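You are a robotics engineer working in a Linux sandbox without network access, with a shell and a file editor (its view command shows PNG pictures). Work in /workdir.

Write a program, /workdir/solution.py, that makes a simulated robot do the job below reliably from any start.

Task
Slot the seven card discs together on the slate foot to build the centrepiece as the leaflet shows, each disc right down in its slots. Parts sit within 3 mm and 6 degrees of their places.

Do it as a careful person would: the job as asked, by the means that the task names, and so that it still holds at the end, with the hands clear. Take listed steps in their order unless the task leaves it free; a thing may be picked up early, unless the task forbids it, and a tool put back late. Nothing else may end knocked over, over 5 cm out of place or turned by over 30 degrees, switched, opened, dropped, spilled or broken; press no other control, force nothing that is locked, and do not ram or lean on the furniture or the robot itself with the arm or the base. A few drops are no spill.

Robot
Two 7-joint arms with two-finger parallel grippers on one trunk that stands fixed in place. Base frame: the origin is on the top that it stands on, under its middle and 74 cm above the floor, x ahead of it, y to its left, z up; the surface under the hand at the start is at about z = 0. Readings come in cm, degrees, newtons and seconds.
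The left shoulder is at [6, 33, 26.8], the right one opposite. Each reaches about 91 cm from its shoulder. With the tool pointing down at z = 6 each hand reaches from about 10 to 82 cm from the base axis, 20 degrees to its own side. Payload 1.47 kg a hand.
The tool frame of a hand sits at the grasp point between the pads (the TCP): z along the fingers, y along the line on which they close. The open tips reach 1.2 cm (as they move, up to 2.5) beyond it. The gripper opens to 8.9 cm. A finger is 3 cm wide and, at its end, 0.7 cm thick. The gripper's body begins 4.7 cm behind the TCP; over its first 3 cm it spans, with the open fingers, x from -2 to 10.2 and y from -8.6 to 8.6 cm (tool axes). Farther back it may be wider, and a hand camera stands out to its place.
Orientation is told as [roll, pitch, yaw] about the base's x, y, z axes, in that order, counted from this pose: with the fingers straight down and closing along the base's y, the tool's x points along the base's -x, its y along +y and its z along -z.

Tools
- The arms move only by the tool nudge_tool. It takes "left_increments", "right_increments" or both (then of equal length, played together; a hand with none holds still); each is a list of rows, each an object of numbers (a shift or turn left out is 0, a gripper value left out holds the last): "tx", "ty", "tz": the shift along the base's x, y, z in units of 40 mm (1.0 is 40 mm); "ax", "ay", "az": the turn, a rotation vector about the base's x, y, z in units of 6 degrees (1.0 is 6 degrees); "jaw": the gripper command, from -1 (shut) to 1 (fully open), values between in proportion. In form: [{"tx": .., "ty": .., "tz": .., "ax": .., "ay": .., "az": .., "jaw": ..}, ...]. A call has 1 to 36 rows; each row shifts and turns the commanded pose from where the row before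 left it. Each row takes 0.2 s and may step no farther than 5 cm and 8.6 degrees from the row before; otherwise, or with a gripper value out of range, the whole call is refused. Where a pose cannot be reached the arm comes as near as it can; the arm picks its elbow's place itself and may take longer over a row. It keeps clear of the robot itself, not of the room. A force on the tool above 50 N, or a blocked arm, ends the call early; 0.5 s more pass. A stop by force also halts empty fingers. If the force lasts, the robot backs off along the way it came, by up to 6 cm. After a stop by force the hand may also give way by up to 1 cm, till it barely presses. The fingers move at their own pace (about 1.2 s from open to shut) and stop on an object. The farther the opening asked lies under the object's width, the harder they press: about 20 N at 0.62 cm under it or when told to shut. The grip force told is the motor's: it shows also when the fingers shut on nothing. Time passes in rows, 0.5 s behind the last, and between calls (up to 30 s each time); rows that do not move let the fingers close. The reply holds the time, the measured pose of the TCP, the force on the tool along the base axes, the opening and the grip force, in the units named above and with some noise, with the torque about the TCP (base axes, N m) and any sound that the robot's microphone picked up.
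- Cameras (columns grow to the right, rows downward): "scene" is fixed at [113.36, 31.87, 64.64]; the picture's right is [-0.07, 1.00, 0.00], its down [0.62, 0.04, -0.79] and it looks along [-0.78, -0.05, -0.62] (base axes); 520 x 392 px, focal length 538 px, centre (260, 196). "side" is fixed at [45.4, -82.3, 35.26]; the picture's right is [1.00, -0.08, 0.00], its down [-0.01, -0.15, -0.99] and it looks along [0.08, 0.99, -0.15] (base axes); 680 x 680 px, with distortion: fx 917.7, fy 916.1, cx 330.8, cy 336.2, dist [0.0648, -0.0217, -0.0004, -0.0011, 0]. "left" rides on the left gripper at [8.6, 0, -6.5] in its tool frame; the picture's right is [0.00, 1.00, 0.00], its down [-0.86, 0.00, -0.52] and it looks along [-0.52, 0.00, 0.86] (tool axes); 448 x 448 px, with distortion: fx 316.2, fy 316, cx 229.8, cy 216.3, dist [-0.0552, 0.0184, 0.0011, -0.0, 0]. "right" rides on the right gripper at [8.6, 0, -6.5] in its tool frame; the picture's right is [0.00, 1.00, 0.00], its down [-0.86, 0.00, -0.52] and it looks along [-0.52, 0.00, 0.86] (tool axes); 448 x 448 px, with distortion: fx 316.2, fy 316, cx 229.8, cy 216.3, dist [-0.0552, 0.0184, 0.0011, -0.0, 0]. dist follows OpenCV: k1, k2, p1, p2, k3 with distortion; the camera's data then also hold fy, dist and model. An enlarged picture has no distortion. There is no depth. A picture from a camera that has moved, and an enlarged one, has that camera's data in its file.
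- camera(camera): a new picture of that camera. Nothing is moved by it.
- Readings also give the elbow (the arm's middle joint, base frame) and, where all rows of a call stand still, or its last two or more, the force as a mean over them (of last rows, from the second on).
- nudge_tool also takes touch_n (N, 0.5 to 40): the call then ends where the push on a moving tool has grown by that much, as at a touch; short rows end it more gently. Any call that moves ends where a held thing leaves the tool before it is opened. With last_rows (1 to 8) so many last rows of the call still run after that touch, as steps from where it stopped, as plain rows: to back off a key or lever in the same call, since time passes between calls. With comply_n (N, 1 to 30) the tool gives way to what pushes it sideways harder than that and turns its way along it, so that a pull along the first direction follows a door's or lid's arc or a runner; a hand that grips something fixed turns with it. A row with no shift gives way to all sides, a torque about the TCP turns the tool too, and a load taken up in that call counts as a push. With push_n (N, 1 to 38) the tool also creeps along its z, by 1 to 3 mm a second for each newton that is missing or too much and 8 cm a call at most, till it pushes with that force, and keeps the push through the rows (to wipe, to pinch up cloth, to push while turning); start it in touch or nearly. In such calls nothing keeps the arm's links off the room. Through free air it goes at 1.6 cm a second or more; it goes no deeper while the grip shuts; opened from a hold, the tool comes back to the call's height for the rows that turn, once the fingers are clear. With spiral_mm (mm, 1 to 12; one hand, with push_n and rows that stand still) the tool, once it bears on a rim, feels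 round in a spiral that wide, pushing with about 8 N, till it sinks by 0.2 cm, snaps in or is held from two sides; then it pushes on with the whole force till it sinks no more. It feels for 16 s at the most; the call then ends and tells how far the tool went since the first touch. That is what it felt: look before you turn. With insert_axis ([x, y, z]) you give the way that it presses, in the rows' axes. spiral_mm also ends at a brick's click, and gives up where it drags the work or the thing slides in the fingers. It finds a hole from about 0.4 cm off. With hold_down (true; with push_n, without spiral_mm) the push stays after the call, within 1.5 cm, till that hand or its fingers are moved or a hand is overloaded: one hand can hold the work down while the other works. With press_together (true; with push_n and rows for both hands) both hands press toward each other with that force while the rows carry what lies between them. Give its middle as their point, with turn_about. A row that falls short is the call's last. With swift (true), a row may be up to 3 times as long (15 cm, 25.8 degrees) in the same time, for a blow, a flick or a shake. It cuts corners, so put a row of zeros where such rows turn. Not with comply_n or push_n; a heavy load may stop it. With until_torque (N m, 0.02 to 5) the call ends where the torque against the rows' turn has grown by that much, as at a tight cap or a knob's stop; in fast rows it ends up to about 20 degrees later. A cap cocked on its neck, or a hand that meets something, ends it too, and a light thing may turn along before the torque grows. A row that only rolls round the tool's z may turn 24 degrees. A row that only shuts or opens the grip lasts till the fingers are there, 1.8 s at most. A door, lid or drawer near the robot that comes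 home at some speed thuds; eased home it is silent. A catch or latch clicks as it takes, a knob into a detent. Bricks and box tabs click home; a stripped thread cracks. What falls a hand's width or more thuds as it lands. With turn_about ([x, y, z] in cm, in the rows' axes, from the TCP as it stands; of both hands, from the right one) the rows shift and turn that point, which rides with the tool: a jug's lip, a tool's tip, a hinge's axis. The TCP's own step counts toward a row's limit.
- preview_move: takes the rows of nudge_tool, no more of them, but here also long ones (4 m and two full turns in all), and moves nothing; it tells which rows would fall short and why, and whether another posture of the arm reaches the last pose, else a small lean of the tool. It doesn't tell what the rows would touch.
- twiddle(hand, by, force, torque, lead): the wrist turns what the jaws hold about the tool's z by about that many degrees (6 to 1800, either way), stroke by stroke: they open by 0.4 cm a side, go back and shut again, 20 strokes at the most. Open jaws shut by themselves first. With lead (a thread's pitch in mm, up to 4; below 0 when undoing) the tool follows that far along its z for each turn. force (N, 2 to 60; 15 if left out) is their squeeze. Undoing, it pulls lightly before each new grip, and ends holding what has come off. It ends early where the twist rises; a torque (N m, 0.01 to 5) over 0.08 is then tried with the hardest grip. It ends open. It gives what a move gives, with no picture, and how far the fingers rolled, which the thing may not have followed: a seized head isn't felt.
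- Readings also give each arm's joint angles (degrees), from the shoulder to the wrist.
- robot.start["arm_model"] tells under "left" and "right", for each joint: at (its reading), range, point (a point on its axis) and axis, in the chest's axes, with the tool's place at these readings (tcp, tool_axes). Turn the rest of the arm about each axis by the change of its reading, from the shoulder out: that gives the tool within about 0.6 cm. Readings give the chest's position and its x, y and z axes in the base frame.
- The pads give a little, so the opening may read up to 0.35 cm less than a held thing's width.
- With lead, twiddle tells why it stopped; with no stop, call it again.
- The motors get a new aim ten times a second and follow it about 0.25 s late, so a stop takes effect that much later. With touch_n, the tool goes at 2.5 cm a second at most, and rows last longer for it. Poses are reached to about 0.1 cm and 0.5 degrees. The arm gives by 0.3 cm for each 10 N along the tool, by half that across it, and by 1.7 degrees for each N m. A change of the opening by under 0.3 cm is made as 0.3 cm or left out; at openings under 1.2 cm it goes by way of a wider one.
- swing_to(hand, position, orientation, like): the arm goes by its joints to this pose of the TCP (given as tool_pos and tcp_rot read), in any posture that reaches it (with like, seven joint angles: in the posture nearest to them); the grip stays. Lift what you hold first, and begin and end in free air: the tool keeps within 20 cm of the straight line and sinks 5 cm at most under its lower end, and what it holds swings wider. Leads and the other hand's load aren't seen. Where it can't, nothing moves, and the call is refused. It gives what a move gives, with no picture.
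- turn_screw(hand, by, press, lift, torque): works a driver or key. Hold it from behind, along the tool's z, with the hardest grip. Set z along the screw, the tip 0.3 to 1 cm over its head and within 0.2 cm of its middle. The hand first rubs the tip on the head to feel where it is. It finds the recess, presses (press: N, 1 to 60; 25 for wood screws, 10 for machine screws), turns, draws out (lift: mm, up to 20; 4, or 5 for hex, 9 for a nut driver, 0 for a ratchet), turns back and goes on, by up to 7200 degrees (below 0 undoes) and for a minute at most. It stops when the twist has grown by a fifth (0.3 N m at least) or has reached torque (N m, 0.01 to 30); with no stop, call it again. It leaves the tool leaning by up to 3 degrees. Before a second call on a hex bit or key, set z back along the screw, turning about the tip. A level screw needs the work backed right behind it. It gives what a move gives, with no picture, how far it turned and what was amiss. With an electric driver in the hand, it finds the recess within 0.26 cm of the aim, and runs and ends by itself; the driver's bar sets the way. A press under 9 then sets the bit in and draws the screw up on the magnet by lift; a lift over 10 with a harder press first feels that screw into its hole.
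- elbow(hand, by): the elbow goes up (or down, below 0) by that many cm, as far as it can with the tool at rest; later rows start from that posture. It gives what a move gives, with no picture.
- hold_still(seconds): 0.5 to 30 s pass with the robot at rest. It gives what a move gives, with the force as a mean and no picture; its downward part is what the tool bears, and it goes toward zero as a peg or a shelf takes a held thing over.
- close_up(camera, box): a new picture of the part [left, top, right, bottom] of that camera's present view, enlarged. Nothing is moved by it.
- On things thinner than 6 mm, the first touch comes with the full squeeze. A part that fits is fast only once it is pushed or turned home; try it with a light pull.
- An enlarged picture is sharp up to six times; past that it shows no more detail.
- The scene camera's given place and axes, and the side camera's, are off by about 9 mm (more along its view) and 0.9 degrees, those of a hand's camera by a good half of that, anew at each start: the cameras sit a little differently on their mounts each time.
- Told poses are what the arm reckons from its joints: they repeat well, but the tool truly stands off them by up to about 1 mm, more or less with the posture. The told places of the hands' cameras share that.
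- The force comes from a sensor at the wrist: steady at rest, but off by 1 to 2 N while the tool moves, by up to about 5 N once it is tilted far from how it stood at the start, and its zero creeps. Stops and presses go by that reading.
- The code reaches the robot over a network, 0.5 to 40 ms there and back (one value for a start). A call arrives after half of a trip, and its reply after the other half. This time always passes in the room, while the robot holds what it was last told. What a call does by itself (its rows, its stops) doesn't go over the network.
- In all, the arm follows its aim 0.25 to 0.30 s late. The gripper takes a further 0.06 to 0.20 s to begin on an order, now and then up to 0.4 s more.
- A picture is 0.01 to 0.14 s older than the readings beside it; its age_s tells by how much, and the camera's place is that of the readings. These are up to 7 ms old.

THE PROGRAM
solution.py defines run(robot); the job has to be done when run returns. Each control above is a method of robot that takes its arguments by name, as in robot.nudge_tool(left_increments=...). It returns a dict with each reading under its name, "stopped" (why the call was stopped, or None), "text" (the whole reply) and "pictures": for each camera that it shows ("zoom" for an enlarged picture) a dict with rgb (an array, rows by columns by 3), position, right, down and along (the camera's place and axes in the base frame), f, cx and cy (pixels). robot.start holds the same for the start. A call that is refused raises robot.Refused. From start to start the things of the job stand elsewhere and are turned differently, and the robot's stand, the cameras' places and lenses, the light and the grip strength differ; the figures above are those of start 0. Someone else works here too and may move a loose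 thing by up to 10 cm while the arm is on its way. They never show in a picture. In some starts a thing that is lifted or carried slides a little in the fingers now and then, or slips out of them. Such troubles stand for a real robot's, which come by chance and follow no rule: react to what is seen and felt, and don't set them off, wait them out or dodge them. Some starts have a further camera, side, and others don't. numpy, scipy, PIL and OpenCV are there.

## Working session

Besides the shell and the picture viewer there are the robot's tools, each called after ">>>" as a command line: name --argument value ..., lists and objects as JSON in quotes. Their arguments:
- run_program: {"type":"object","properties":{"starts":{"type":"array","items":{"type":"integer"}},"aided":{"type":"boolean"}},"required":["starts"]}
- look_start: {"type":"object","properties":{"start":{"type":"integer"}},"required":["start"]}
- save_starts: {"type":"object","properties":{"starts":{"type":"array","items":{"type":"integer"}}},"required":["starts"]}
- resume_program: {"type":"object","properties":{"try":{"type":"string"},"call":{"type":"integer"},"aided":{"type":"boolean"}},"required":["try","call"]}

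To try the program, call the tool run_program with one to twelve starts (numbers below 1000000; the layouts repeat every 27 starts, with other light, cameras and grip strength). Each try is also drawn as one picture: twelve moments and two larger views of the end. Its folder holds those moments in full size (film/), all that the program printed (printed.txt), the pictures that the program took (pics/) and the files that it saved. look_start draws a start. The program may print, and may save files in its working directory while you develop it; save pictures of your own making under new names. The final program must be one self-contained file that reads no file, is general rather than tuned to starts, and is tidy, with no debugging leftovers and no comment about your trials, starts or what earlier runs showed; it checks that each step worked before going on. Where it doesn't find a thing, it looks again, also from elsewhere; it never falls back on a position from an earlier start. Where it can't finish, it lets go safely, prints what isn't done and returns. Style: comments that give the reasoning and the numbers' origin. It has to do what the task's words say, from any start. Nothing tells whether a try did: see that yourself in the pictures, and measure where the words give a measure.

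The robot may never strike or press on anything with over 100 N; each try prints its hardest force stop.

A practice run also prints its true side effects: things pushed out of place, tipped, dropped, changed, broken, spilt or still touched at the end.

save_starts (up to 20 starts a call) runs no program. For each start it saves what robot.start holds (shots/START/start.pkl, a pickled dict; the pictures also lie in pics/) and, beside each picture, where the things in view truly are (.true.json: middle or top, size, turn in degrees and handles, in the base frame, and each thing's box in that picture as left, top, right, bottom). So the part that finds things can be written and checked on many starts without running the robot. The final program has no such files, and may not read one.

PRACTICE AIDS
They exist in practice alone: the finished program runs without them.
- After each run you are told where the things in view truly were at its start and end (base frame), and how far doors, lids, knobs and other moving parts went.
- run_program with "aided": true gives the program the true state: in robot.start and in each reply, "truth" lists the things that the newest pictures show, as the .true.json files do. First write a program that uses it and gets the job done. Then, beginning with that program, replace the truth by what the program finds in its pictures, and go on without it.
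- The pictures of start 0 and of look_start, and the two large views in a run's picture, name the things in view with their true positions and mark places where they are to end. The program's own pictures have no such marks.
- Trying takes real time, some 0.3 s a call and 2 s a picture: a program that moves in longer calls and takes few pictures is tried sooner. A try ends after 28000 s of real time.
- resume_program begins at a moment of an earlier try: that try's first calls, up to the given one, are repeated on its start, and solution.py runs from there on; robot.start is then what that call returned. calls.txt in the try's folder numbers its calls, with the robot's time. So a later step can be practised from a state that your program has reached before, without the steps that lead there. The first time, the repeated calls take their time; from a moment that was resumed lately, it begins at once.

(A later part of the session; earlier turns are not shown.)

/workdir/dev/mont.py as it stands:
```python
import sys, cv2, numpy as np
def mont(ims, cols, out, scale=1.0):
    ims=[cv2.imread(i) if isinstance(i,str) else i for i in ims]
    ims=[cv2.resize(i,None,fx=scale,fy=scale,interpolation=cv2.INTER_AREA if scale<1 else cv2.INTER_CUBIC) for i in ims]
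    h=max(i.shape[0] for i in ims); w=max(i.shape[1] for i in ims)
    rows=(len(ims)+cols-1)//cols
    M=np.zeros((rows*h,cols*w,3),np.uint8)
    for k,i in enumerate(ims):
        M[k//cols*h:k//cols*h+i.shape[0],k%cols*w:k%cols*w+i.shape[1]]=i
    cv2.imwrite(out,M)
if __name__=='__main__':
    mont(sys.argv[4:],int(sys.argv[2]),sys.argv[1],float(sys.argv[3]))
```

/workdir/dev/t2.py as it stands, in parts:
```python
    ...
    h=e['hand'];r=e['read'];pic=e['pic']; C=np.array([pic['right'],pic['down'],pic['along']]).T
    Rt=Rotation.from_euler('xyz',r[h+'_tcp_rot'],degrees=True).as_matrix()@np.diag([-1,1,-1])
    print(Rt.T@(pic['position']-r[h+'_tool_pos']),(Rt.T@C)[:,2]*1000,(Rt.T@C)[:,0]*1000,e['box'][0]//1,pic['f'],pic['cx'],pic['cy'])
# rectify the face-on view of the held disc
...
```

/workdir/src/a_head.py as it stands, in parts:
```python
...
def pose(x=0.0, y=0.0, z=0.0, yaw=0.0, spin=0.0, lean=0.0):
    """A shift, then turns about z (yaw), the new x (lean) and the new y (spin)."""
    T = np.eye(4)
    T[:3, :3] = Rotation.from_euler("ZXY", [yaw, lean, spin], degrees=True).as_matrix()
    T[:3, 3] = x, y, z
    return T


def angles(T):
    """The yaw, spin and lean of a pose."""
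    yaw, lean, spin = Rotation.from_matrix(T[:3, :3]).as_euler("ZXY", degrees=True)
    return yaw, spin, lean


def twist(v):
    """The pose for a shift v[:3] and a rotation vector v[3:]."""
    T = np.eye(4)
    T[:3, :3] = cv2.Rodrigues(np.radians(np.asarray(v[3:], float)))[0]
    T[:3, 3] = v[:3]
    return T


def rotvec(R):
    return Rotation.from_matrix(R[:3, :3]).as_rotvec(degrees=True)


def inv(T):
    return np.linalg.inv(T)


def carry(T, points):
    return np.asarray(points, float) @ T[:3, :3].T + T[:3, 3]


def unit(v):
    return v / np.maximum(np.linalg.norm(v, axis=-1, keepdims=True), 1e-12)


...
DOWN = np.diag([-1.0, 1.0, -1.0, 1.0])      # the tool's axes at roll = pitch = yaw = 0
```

View /workdir/view/m.png

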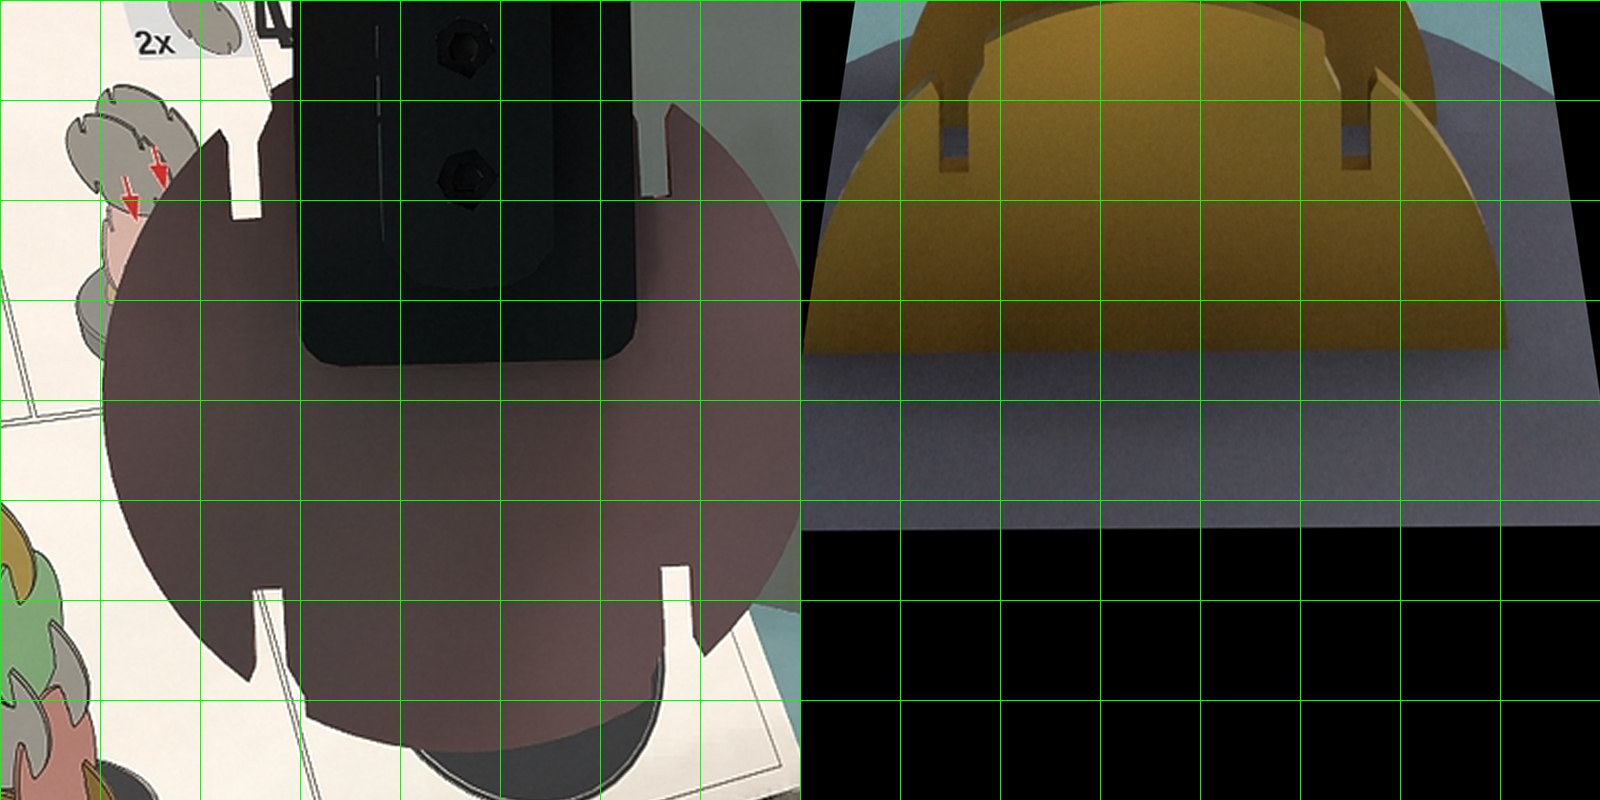

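```bash
cd /workdir; cat > src/b_shapes.py <<'E'


# ---------------------------------------------------------------- the parts' shapes

# Sizes of the kit, measured in enlarged pictures.
RADIUS, THICK = 3.5, 0.24       # a disc; the foot's two brass fins are halves of one
HALF_SPAN = 2.0                 # a slot's distance from the disc's upright middle line
SLOT_HALF, SLOT_DEPTH = 0.145, 1.05
FLARE_HALF, FLARE_DEPTH = 0.30, 0.30
FOOT_RADIUS, FOOT_TOP = 6.0, 2.0
RACK_WIDTH, RACK_TOP, RACK_PITCH, RACK_END = 7.0, 1.6, 5.5, 2.0
RACK_DISC_Z = 4.2               # height of a disc's middle while it stands in a rack


class Plate:
    """An outline in the x-z plane, anticlockwise, made thick along y."""

    def __init__(self, outline, thick, spacing=0.12):
        self.half = thick / 2
        a = np.array(outline, float)
        step = np.roll(a, -1, 0) - a
        ahead = np.insert(unit(step), 1, 0, axis=1)
        outward = np.cross(ahead, [0, -1, 0]) * -1
        across = np.array([0.0, 1.0, 0.0])
        edges = []              # point, direction, the two faces that meet there, whether they form a corner
        for i, (x, z) in enumerate(a):
            count = max(1, round(math.hypot(*step[i]) / spacing))
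            for s, side in itertools.product((np.arange(count) + 0.5) / count, (-1, 1)):
                point = x + s * step[i, 0], side * self.half, z + s * step[i, 1]
                edges.append((point, ahead[i], side * across, outward[i], True))
            count = max(2, round(thick / spacing))
            for s in (np.arange(count) + 1.0) / (count + 1) - 0.5:
                edges.append(((x, s * thick, z), across, outward[i - 1], outward[i], outward[i - 1] @ outward[i] < 0.9))
        self.points, self.directions, self.face_a, self.face_b, self.sharp = (np.array(e) for e in zip(*edges))
        self.low, self.high = np.insert(a.min(0), 1, -self.half), np.insert(a.max(0), 1, self.half)
        self.cell = np.ptp(a, axis=0).max() / 700
        self.solid = np.zeros((702, 702), np.uint8)
        cv2.fillPoly(self.solid, [np.rint((a - a.min(0)) / self.cell).astype(np.int32)], 1)
        self.solid = cv2.erode(self.solid, np.ones((3, 3)))

    def hides(self, eye, points):
        """Which points lie behind this plate as seen from the eye (all in the plate's frame)."""
        ray = points - eye
        ray[np.abs(ray) < 1e-9] = 1e-9
        ends = (self.low + 0.005 - eye) / ray, (self.high - 0.005 - eye) / ray
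        enter = np.maximum(np.minimum(*ends).max(1), 0)
        leave = np.minimum(np.maximum(*ends).min(1), 1 - 0.03 / np.linalg.norm(ray, axis=1))
        hidden = enter < leave
        t = np.linspace(enter[hidden], leave[hidden], 9)
        at = np.rint((eye + t[..., None] * ray[hidden] - self.low) / self.cell).astype(int)
        hidden[hidden] = self.solid[at[..., 2], at[..., 0]].any(0)
        return hidden

    def showing(self, eye):
        """Which edge points lie on an outline or on a corner that faces the eye."""
        a, b = (np.sum((eye - self.points) * face, 1) > 0 for face in (self.face_a, self.face_b))
        return (a != b) | (a & self.sharp)


def rim(x):
    """Height of a disc's rim above its middle at x."""
    return math.sqrt(RADIUS ** 2 - x * x)


def half_outline(slots):
    """The upper half of a disc, from right to left, with a flared slot at each x in slots."""
    def arc(x0, x1):
        a0, a1 = math.acos(x0 / RADIUS), math.acos(x1 / RADIUS)
        return [(RADIUS * math.cos(a), RADIUS * math.sin(a)) for a in np.linspace(a0, a1, 2 + int((a1 - a0) / 0.04))]

    points, start = [], RADIUS
    for x in sorted(slots, reverse=True):
        neck = rim(x) - FLARE_DEPTH
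        walls = []
        for side in (1, -1):
            wall = [(x + side * SLOT_HALF, rim(x) - SLOT_DEPTH), (x + side * SLOT_HALF, neck)]
            # The flare widens until it meets the rim, or else goes on straight up to it.
            flare = np.linspace(wall[1], (x + side * FLARE_HALF, rim(x)), 60)
            inside = flare[np.hypot(*flare.T) < RADIUS]
            walls.append(wall + [tuple(inside[-1])] * (rim(inside[-1, 0]) - inside[-1, 1] > 0.02))
            walls[-1].append((inside[-1, 0], rim(inside[-1, 0])))
        points += arc(start, walls[0][-1][0])[:-1] + walls[0][::-1] + walls[1][:-1]
        start = walls[1][-1][0]
    return points + arc(start, -RADIUS)


def disc_plate(top_slots):
    lower = [(-x, -z) for x, z in half_outline((-HALF_SPAN, HALF_SPAN))]
    return Plate(half_outline(top_slots)[:-1] + lower[:-1], THICK)


def box_plate(x0, x1, z0, z1, thick, spacing=0.3):
    return Plate([(x0, z0), (x1, z0), (x1, z1), (x0, z1)], thick, spacing)


PAIR = (-HALF_SPAN, HALF_SPAN)
DISC = {"pink": disc_plate(PAIR), "grey": disc_plate(PAIR), "green": disc_plate((0.0,)), "gold": disc_plate(())}
FIN = Plate(half_outline(PAIR), THICK)
SLATE = Plate([(FOOT_RADIUS * math.cos(a), FOOT_RADIUS * math.sin(a)) for a in np.arange(60) * math.pi / 30],
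              FOOT_TOP, 0.6)
E
cat > src/d_fit.py <<'E'


# ---------------------------------------------------------------- fitting shapes to pictures

class View:
    """A picture, freed of lens distortion, with its camera (x right, y down, z along the view)."""

    def __init__(self, picture):
        self.f, self.centre = picture["f"], np.array([picture["cx"], picture["cy"]])
        self.rgb = np.ascontiguousarray(picture["rgb"], np.uint8)
        if "dist" in picture:
            lens = [np.array([[self.f, 0, self.centre[0]], [0, fy, self.centre[1]], [0, 0, 1]])
                    for fy in (picture["fy"], self.f)]
            self.rgb = cv2.undistort(self.rgb, lens[0], np.array(picture["dist"], float), None, lens[1])
        self.size = np.array(self.rgb.shape[1::-1])
        self.told = np.eye(4)
        self.told[:3, :3] = Rotation.from_matrix(np.c_[picture["right"], picture["down"], picture["along"]]).as_matrix()
        self.told[:3, 3] = picture["position"]
        self.camera = self.told
        self.in_front = []          # (plate, pose) of things that only hide others, like the fingers
        # The square root evens out edges in shadow and in light.
        self.smooth = cv2.GaussianBlur(16 * np.sqrt(self.rgb.astype(np.float32) + 8), (0, 0), 0.8)

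    def project(self, points, camera=None):
        q = carry(inv(self.camera if camera is None else camera), points)
        return self.centre - 0.5 + self.f * q[..., :2] / np.maximum(q[..., 2:], 1e-3)

    def inside(self, pixels, margin=3):
        return np.all((pixels >= margin) & (pixels < self.size - 1 - margin), axis=-1)

    def pixels_per_cm(self, point):
        return self.f / np.linalg.norm(point - self.camera[:3, 3])

    def edges(self, plate, T, others=()):
        """Points of a plate's edges that show here (plate's frame), and their normals in the picture."""
        eye = self.camera[:3, 3]
        index = np.flatnonzero(plate.showing(carry(inv(T), eye)))
        index = index[self.inside(self.project(carry(T, plate.points[index])))]
        for other, where in [(plate, T), *others, *self.in_front]:
            index = index[~other.hides(carry(inv(where), eye), carry(inv(where) @ T, plate.points[index]))]
        points = plate.points[index]
        along = self.project(carry(T, points + 0.01 * plate.directions[index])) - self.project(carry(T, points))
        long_enough = np.linalg.norm(along, axis=1) > 0.0025 * self.pixels_per_cm(T[:3, 3])
        return points[long_enough], unit(along[long_enough])[:, ::-1] * [1, -1]

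    def steps(self, pixels, normals, reach):
        """How strongly the colour changes at each whole pixel along each normal."""
        grid = (pixels[:, None, None] + np.arange(-reach - 2, reach + 3)[:, None, None] * normals[:, None, None]
                + np.arange(-1, 2)[:, None] * (normals[:, ::-1] * [1, -1])[:, None, None]).astype(np.float32)
        colours = cv2.remap(self.smooth, grid.reshape(len(pixels), -1, 2), None, cv2.INTER_LINEAR,
                            borderMode=cv2.BORDER_REPLICATE).reshape(*grid.shape[:3], 3).mean(2)
        return np.linalg.norm(colours[:, 2:] - colours[:, :-2], axis=2) / 2

    def nearest_edge(self, pixels, normals, reach):
        """Distance along each normal to the likeliest edge, and that edge's weight (0 for none)."""
        if not len(pixels):
            return np.zeros(0), np.zeros(0)
        g = self.steps(pixels, normals, reach)
        before, here, after = g[:, :-2], g[:, 1:-1], g[:, 2:]
        offsets = np.arange(-reach, reach + 1) + 0.5 * (before - after) / np.minimum(before - 2 * here + after, -1e-6)
        # Grain alone makes steps of about 1; from 8 on an edge is beyond doubt.
        weight = np.where((here >= before) & (here > after), np.clip((here - 1.2) / 6.8, 0, 1), 0)
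        best = np.argmax(weight * np.exp(-np.minimum(offsets / reach, 3) ** 2 * 1.5), axis=1)
        rows = np.arange(len(pixels))
        return np.where(weight[rows, best] > 0, offsets[rows, best], 0), weight[rows, best]

    def edge_maps(self, tolerance):
        """For eight directions, how much of an edge lies within so many pixels."""
        gx, gy = (cv2.Sobel(self.smooth, cv2.CV_32F, dx, 1 - dx, scale=1 / 8) for dx in (1, 0))
        whole = np.sqrt(np.sum(gx * gx + gy * gy, 2)) + 1e-6
        size = 2 * int(tolerance / 2) + 1
        maps = []
        for a in np.arange(8) * math.pi / 8:
            g = np.linalg.norm(gx * math.cos(a) + gy * math.sin(a), axis=2)
            g = cv2.dilate(np.clip((g - 1.5) / 6, 0, 1) * (g / whole) ** 8, np.ones((size, size)))
            maps.append(cv2.GaussianBlur(g, (0, 0), max(0.5, tolerance / 2)))
        return np.array(maps)


def best_of(views, parts, moves, tolerance, others=()):
    """The rigid move (base frame) that lays the parts' edges best on the pictures, and its score."""
    score, count = np.zeros(len(moves)), 0
    for view in views:
        maps = view.edge_maps(tolerance * view.pixels_per_cm(parts[0][1][:3, 3]))
        to_camera = inv(view.camera) @ moves
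        for i, (plate, T) in enumerate(parts):
            points, normals = (a[::2] for a in view.edges(plate, T, [*parts[:i], *parts[i + 1:], *others]))
            q = np.einsum("mij,nj->mni", to_camera[:, :3, :3], carry(T, points)) + to_camera[:, None, :3, 3]
            u, v = np.moveaxis(np.clip(view.centre + view.f * q[..., :2] / q[..., 2:], 0, view.size - 1).astype(int), -1, 0)
            direction = np.rint(np.arctan2(normals[:, 1], normals[:, 0]) * 8 / math.pi).astype(int) % 8
            score += maps[direction, v, u].sum(1)
            count += len(points)
    return moves[np.argmax(score)], score.max() / max(count, 1)


def fit(views, layout, spread, others=(), reaches=(6, 4, 3, 2, 2), cameras=None):
    """Adjust parameters until the edges of layout(parameters) lie on the pictures' edges.

    layout gives a list of (plate, pose); spread says how far each parameter may be from zero;
    cameras(parameters), if given, moves the views too.  Returns the parameters, and for each
    part the share of its showing edge points that have an edge within a pixel and a half.
    """
    spread = np.array(spread, float)
    x = np.zeros(len(spread))
    for reach in reaches:
        parts, matches = layout(x), []
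        seen, met = np.zeros((2, len(parts)))
        for k, view in enumerate(views):
            if cameras:
                view.camera = cameras(x)[k]
            for i, (plate, T) in enumerate(parts):
                points, normals = view.edges(plate, T, [*parts[:i], *parts[i + 1:], *others])
                pixels = view.project(carry(T, points))
                offsets, weights = view.nearest_edge(pixels, normals, reach)
                matches.append((k, i, points, normals, np.sum(pixels * normals, 1) + offsets, weights))
                seen[i] += len(points)
                met[i] += np.sum((weights > 0.05) & (np.abs(offsets) < 1.5))

        def misses(x):
            poses = [T for _, T in layout(x)]
            eyes = cameras(x) if cameras else [view.camera for view in views]
            return np.concatenate([np.sum(views[k].project(carry(poses[i], points), eyes[k]) * normals, 1) - found
                                   for k, i, points, normals, found, _ in matches])

        weights = np.concatenate([m[5] for m in matches])
        miss = misses(x)
        slope = np.array([(misses(x + d) - miss) * 1000 for d in np.diag(spread / 1000)]).T
        step = np.zeros(len(x))
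        for _ in range(6):
            # Far misses belong to other edges and count for little; neighbouring points share
            # their errors, so all count as if they were 2 pixels unsure.
            w = weights / (1 + ((miss + slope @ step) / (reach / 3)) ** 2) ** 2 / 4
            step = -np.linalg.solve((slope.T * w) @ slope + np.eye(len(x)), (slope.T * w) @ miss + x / spread)
        x = x + step * spread
    return x, met / np.maximum(seen, 20)
E
cat > dev/common.py <<'E'
import glob,pickle,sys,json,time
sys.path.insert(0,'/workdir/dev')
from mont import mont
def draw(view,parts,others=(),scale=2):
    im=cv2.resize(view.rgb[:,:,::-1],None,fx=scale,fy=scale,interpolation=cv2.INTER_CUBIC)
    for i,(plate,T) in enumerate(parts):
        pts,n=view.edges(plate,T,[*parts[:i],*parts[i+1:],*others])
        px=view.project(carry(T,pts)); o,w=view.nearest_edge(px,n,2)
        for p,oo,ww in zip(px,o,w):
            cv2.circle(im,tuple(np.rint(((p+0.5)*scale-0.5)*8).astype(int)),8,(0,255,0) if ww>0.05 and abs(oo)<1.5 else (0,0,255),-1,cv2.LINE_AA,3)
    return im
np.set_printoptions(precision=3,suppress=True,linewidth=170)
E
cat > dev/t3.py <<'E'
for f in ('src/a_head.py','src/b_shapes.py','src/d_fit.py','dev/common.py'): exec(open(f).read())
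L=pickle.load(open('runs/005_start3/log.pkl','rb'))
V=[View(e['pic']) for e in L if e['tag']=='foot']
F0=pose(45.7,20.3,0,30)
def foot(T,sp=2.0): return [(FIN,T@pose(0,s*sp,FOOT_TOP)) for s in (-1,1)]
def slate(T): return [(SLATE,T@pose(0,0,FOOT_TOP/2,lean=90))]
t=time.time()
ims=[];
pts=[]
for v in V:
    moves=np.array([pose(x,y) for x in np.arange(-1.2,1.21,0.06) for y in np.arange(-1.2,1.21,0.06)])
    M,s=best_of([v],foot(F0),moves,0.08)
    T=M@F0
    x,sup=fit([v],lambda x:foot(T@twist(x)),[.3,.3,.5,2,2,2])
    T=T@twist(x); v.T=T
    print(M[:2,3],round(s,2),T[:3,3],np.array(angles(T)),sup)
    ims.append(draw(v,foot(T)+slate(T)))
print(time.time()-t)
mont([ims[i] for i in (1,3,5,10,11,13)],3,'view/m.png',0.65)
pickle.dump([v.T for v in V],open('view/T.pkl','wb'))
E
python3 dev/t3.py
```

```text
Traceback (most recent call last):
  File "/workdir/dev/t3.py", line 1, in <module>
    for f in ('src/a_head.py','src/b_shapes.py','src/d_fit.py','dev/common.py'): exec(open(f).read())
                                                                                 ~~~~^^^^^^^^^^^^^^^^
  File "<string>", line 97, in <module>
  File "<string>", line 88, in disc_plate
  File "<string>", line 80, in half_outline
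TypeError: can't multiply sequence by non-int of type 'numpy.bool'
```

View /workdir/view/m.png

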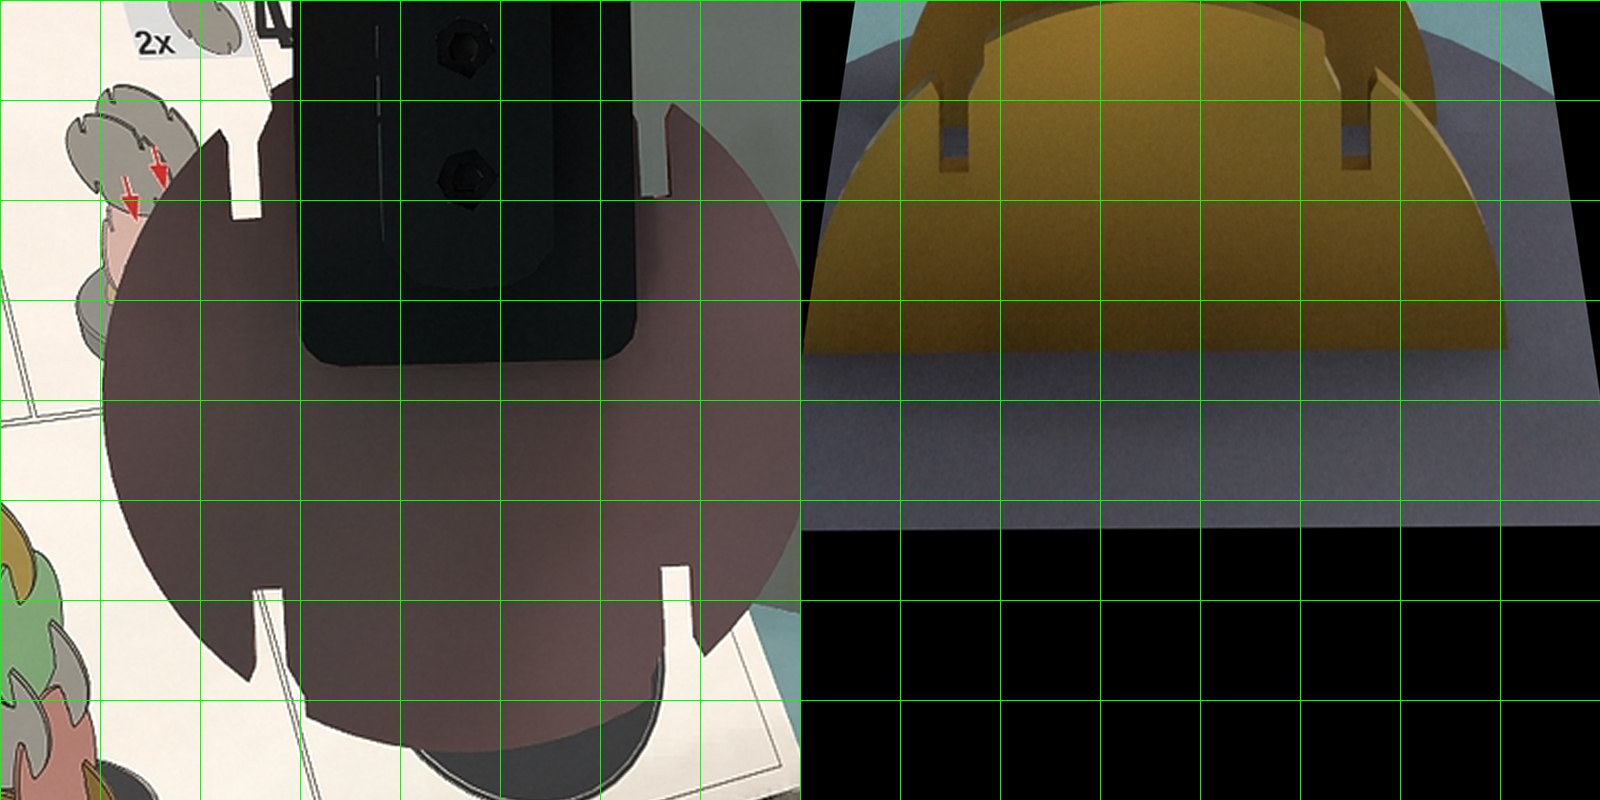

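```bash
cd /workdir; python3 - <<'E'
s=open('src/b_shapes.py').read()
s=s.replace("""        outward = np.cross(ahead, [0, -1, 0]) * -1
        across = np.array([0.0, 1.0, 0.0])
""","""        across = np.array([0.0, 1.0, 0.0])
        outward = np.cross(across, ahead)
""")
s=s.replace("""            inside = flare[np.hypot(*flare.T) < RADIUS]
            walls.append(wall + [tuple(inside[-1])] * (rim(inside[-1, 0]) - inside[-1, 1] > 0.02))
            walls[-1].append((inside[-1, 0], rim(inside[-1, 0])))
""","""            end_x, end_z = flare[np.hypot(*flare.T) < RADIUS][-1]
            if rim(end_x) - end_z > 0.02:
                wall.append((end_x, end_z))
            walls.append(wall + [(end_x, rim(end_x))])
""")
open('src/b_shapes.py','w').write(s)
E
python3 dev/t3.py
```

```text
[-0.06 -0.54] 0.7 [45.512 19.999  0.487] [29.876 -0.271 -0.108] [0.942 0.96 ]
[-0.12 -0.54] 0.52 [45.477 19.915  0.285] [29.713  0.136  0.465] [0.243 0.743]
[-0.48 -0.36] 0.64 [45.345 20.237  0.494] [29.901 -0.279 -0.028] [0.97  0.955]
[-0.54 -0.36] 0.47 [45.34  20.245  0.5  ] [29.882 -0.254  0.008] [0.237 0.901]
[-0.48  0.12] 0.6 [45.346 20.524  0.471] [29.863 -0.235  0.166] [0.962 0.95 ]
[-0.84  0.06] 0.49 [44.816 20.302 -0.201] [29.991  0.196 -0.735] [0.43  0.728]
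[-0.42  0.48] 0.66 [45.584 20.744  0.498] [29.802 -0.259  0.321] [0.944 0.967]
[-0.42  0.48] 0.66 [45.586 20.738  0.502] [29.838 -0.208  0.277] [0.976 0.952]
[0.   0.66] 0.61 [45.868 20.728  0.505] [29.882 -0.258  0.316] [0.971 0.935]
[0.   0.84] 0.57 [45.849 21.014  0.119] [29.529 -0.858 -1.634] [0.386 0.682]
[-0.3  0.9] 0.52 [45.456 21.013  0.059] [30.658  0.522 -0.479] [0.589 0.373]
[-0.48  1.2 ] 0.53 [45.258 21.353  0.069] [30.232  0.934  0.328] [0.494 0.5  ]
[ 0.36 -1.2 ] 0.45 [46.03  19.12   0.086] [30.048 -0.437 -1.125] [0.472 0.454]
[ 0.36 -1.2 ] 0.37 [46.041 19.218  0.021] [30.136 -1.266 -0.018] [0.452 0.448]
3.3049278259277344
```

View /workdir/view/m.png

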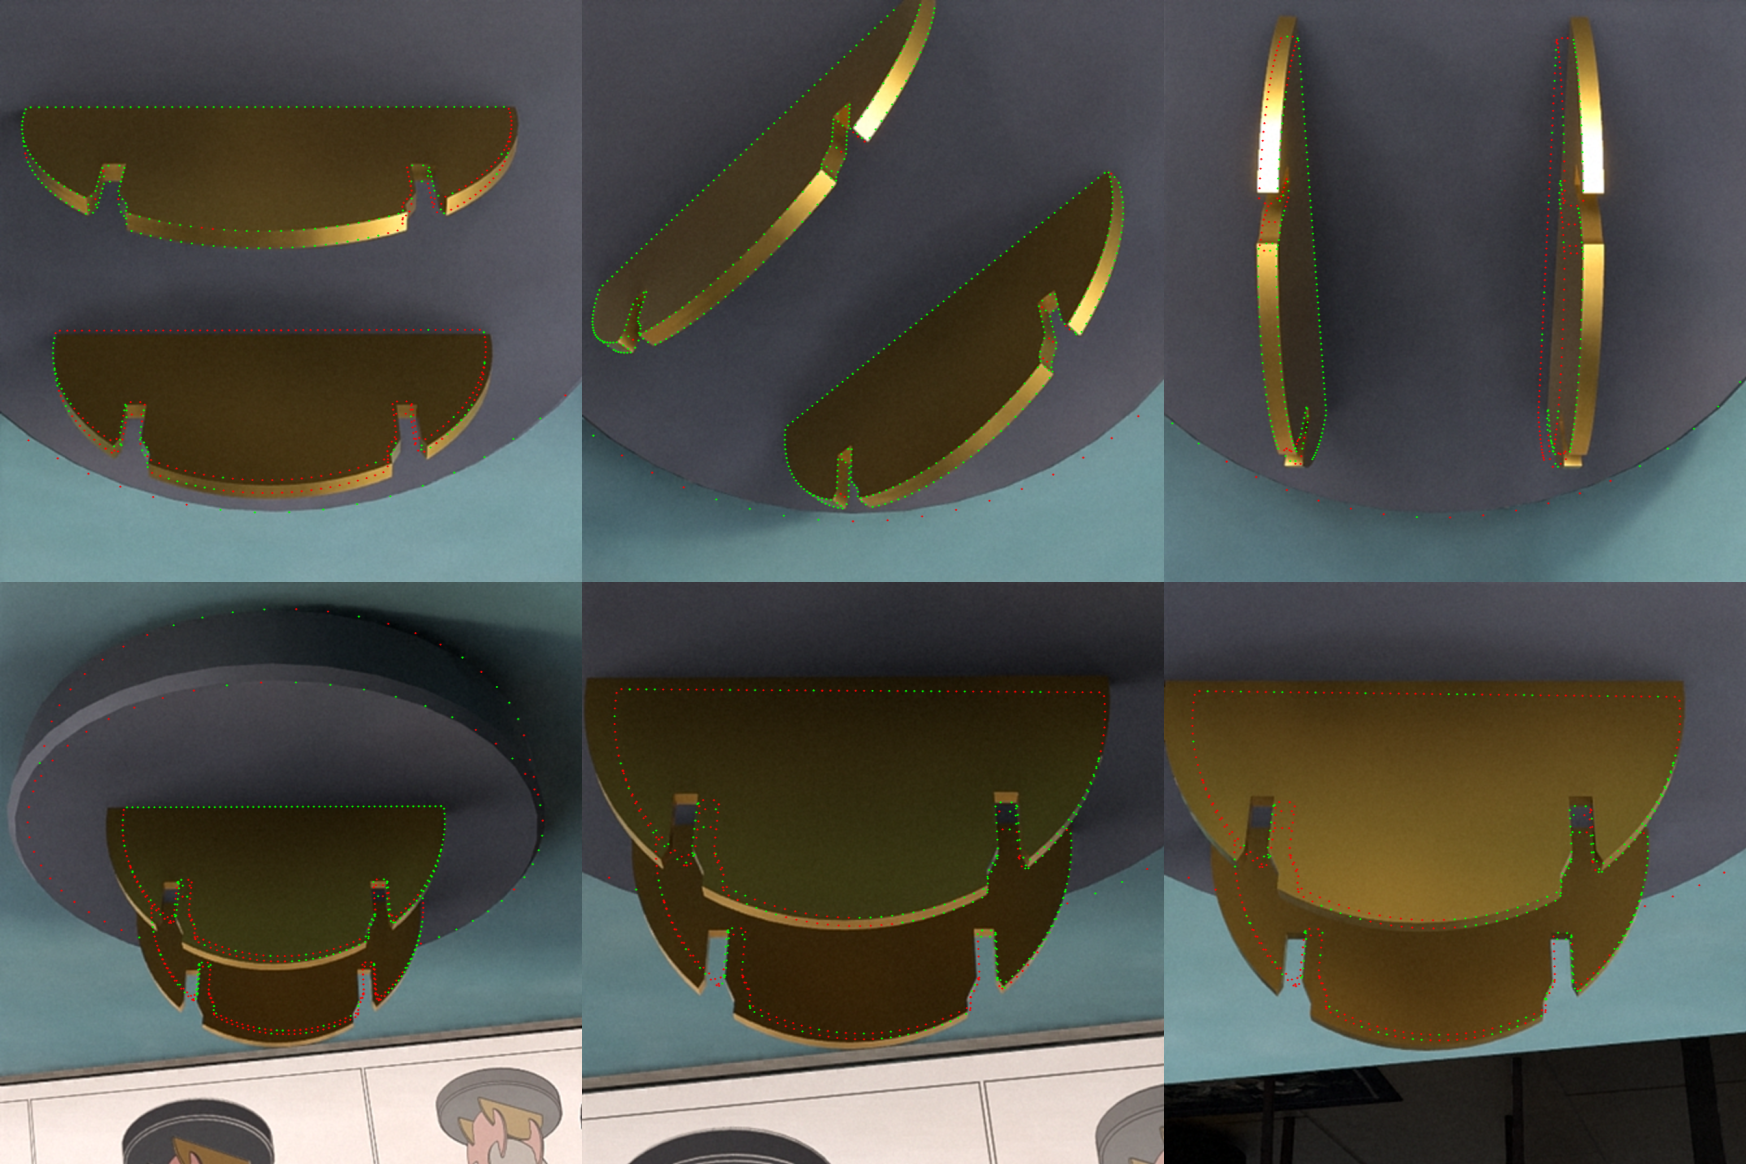

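```bash
cd /workdir; cat > dev/t3.py <<'E'
for f in ('src/a_head.py','src/b_shapes.py','src/d_fit.py','dev/common.py'): exec(open(f).read())
L=pickle.load(open('runs/005_start3/log.pkl','rb'))
Ls=[e for e in L if e['tag']=='foot']
V=[View(e['pic']) for e in Ls]
CAM=np.eye(4); CAM[:3,:3]=Rotation.from_matrix(np.array([[0,1,0],[-.8562,0,-.5167],[-.5167,0,.8562]]).T).as_matrix(); CAM[:3,3]=8.62,0,-6.48
def tool(e):
    r=e['read'];h=e['hand'];T=np.eye(4); T[:3,3]=r[h+'_tool_pos']; T[:3,:3]=Rotation.from_euler('xyz',r[h+'_tcp_rot'],degrees=True).as_matrix(); return T@DOWN
FS=2.0
def foot(T): return [(FIN,T@pose(0,s*FS,FOOT_TOP)) for s in (-1,1)]
def slate(T): return [(SLATE,T@pose(0,0,FOOT_TOP/2,lean=90))]
for mode in ('tool','told'):
    F=pose(45.68,20.35,0,29.87); E=np.eye(4)
    base=[v.told if mode=='told' else tool(e)@CAM for v,e in zip(V,Ls)]
    E=inv(CAM)@pose(-0.4,-0.17,0.5)@CAM
    for it in range(3):
        sel=[0,2,4,6,8] if it==0 else range(14)
        x,sup=fit([V[i] for i in sel],lambda x:foot(F@pose(*x[:4])),[.3,.3,.3,2]+[.5]*3+[1]*3,cameras=lambda x:[base[i]@E@twist(x[4:]) for i in sel],reaches=(10,8,6,4,3,2))
        F=F@pose(*x[:4]);E=E@twist(x[4:]); D=CAM@E@inv(CAM)
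        print(mode,F[:3,3],angles(F)[0],'E',(CAM@E-CAM)[:3,3],rotvec(D),sup)
    for v,b in zip(V,base): v.camera=b@E
    R=[]
    for v in V:
        x,sup=fit([v],lambda x:foot(F@twist(x)),[.3,.3,.5,2,2,2],reaches=(6,4,3,2,2))
        v.T=F@twist(x); R.append(np.r_[carry(twist(x),[0,0,4])-[0,0,4],x[3:]])
    print(np.array(R)[1::2], np.std(R,0))
def cost():
    c=[]
    for v in V[1::2]:
        x,sup=fit([v],lambda x:foot(v.T@twist(x)),[.3,.3,.5,2,2,2],reaches=(3,2))
        P=foot(v.T@twist(x))
        for i,(pl,T) in enumerate(P):
            pts,n=v.edges(pl,T,[P[1-i]]); o,w=v.nearest_edge(v.project(carry(T,pts)),n,3); c.append(np.where(w>0.2,np.minimum(o*o,1.5),1.5))
    return np.concatenate(c).mean()
for rep in range(2):
  for name,d in (('THICK',.005),('HALF_SPAN',.01),('FS',.01),('SLOT_HALF',.005),('SLOT_DEPTH',.02),('FLARE_HALF',.02),('FLARE_DEPTH',.03)):
    v0=globals()[name];res=[]
    for k in range(-2,3):
        globals()[name]=v0+k*d; FIN=Plate(half_outline((-HALF_SPAN,HALF_SPAN)),THICK); res.append(cost())
    globals()[name]=v0+(np.argmin(res)-2)*d; FIN=Plate(half_outline((-HALF_SPAN,HALF_SPAN)),THICK)
    print(name,round(globals()[name],3),np.array(res))
mont([draw(V[i],foot(V[i].T)+slate(V[i].T)) for i in (0,3,5,10,11,13)],3,'view/m.png',0.65)
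pickle.dump((E,F),open('view/E.pkl','wb'))
E
python3 dev/t3.py
```

```text
tool [45.759 20.383 -0.079] 30.19028322363514 E [-0.43   0.19   0.281] [ 1.388  0.99  -0.147] [0.271 0.299]
tool [45.767 20.441 -0.024] 30.349902991742223 E [-0.349  0.429  0.203] [ 2.244  0.939 -0.012] [0.267 0.257]
tool [45.793 20.51  -0.025] 29.906934095366413 E [-0.306  0.346  0.206] [1.867 0.949 0.243] [0.278 0.274]
[[ 0.002  0.004 -0.012 -0.065 -0.209 -0.366]
 [ 0.034  0.005 -0.007 -0.15   0.311 -0.13 ]
 [-0.021 -0.016  0.106 -1.211  0.56   0.451]
 [-0.023  0.08  -0.087 -0.176 -0.085  0.102]
 [ 0.023  0.072 -0.043 -0.354 -1.372  0.113]
 [-0.007  0.087 -0.002  0.617 -1.23  -0.762]
 [-0.003 -0.013 -0.022 -0.157  0.138 -0.146]] [0.022 0.05  0.059 0.593 0.663 0.41 ]
told [45.724 20.236 -0.05 ] 29.893836506559534 E [-0.461  0.025  0.364] [ 0.318  0.711 -0.106] [0.292 0.308]
told [45.712 20.224 -0.174] 30.282337988256483 E [-0.481 -0.05   0.453] [ 0.261  0.826 -0.604] [0.254 0.272]
told [45.714 20.224 -0.248] 30.73671925413479 E [-0.485 -0.127  0.549] [ 0.212  0.794 -1.046] [0.256 0.266]
[[ 0.02   0.018 -0.016 -0.122  0.756  0.379]
 [ 0.006  0.013  0.035  0.058 -0.443  0.096]
 [-0.089 -0.022 -0.035  0.764 -0.037  0.548]
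 [-0.012  0.009  0.011 -0.113 -0.107 -0.316]
 [ 0.024  0.064 -0.09   0.155 -0.302  0.045]
 [-0.017  0.094 -0.051  0.277 -0.51   0.291]
 [-0.007  0.029  0.013  0.34   0.241 -0.026]] [0.03  0.047 0.05  0.34  0.452 0.389]
THICK 0.24 [1.364 1.363 1.362 1.363 1.364]
HALF_SPAN 2.0 [1.369 1.366 1.362 1.366 1.368]
FS 2.0 [1.366 1.365 1.362 1.365 1.364]
SLOT_HALF 0.145 [1.364 1.363 1.362 1.366 1.367]
SLOT_DEPTH 1.01 [1.361 1.362 1.362 1.365 1.364]
FLARE_HALF 0.3 [1.369 1.365 1.361 1.364 1.372]
FLARE_DEPTH 0.3 [1.361 1.361 1.361 1.363 1.363]
THICK 0.24 [1.363 1.362 1.361 1.361 1.361]
HALF_SPAN 2.0 [1.367 1.363 1.361 1.366 1.367]
FS 2.0 [1.365 1.363 1.361 1.363 1.364]
SLOT_HALF 0.14 [1.36  1.359 1.361 1.363 1.365]
SLOT_DEPTH 1.01 [1.361 1.36  1.359 1.361 1.363]
FLARE_HALF 0.3 [1.369 1.366 1.359 1.367 1.371]
FLARE_DEPTH 0.3 [1.36  1.363 1.359 1.361 1.364]
```

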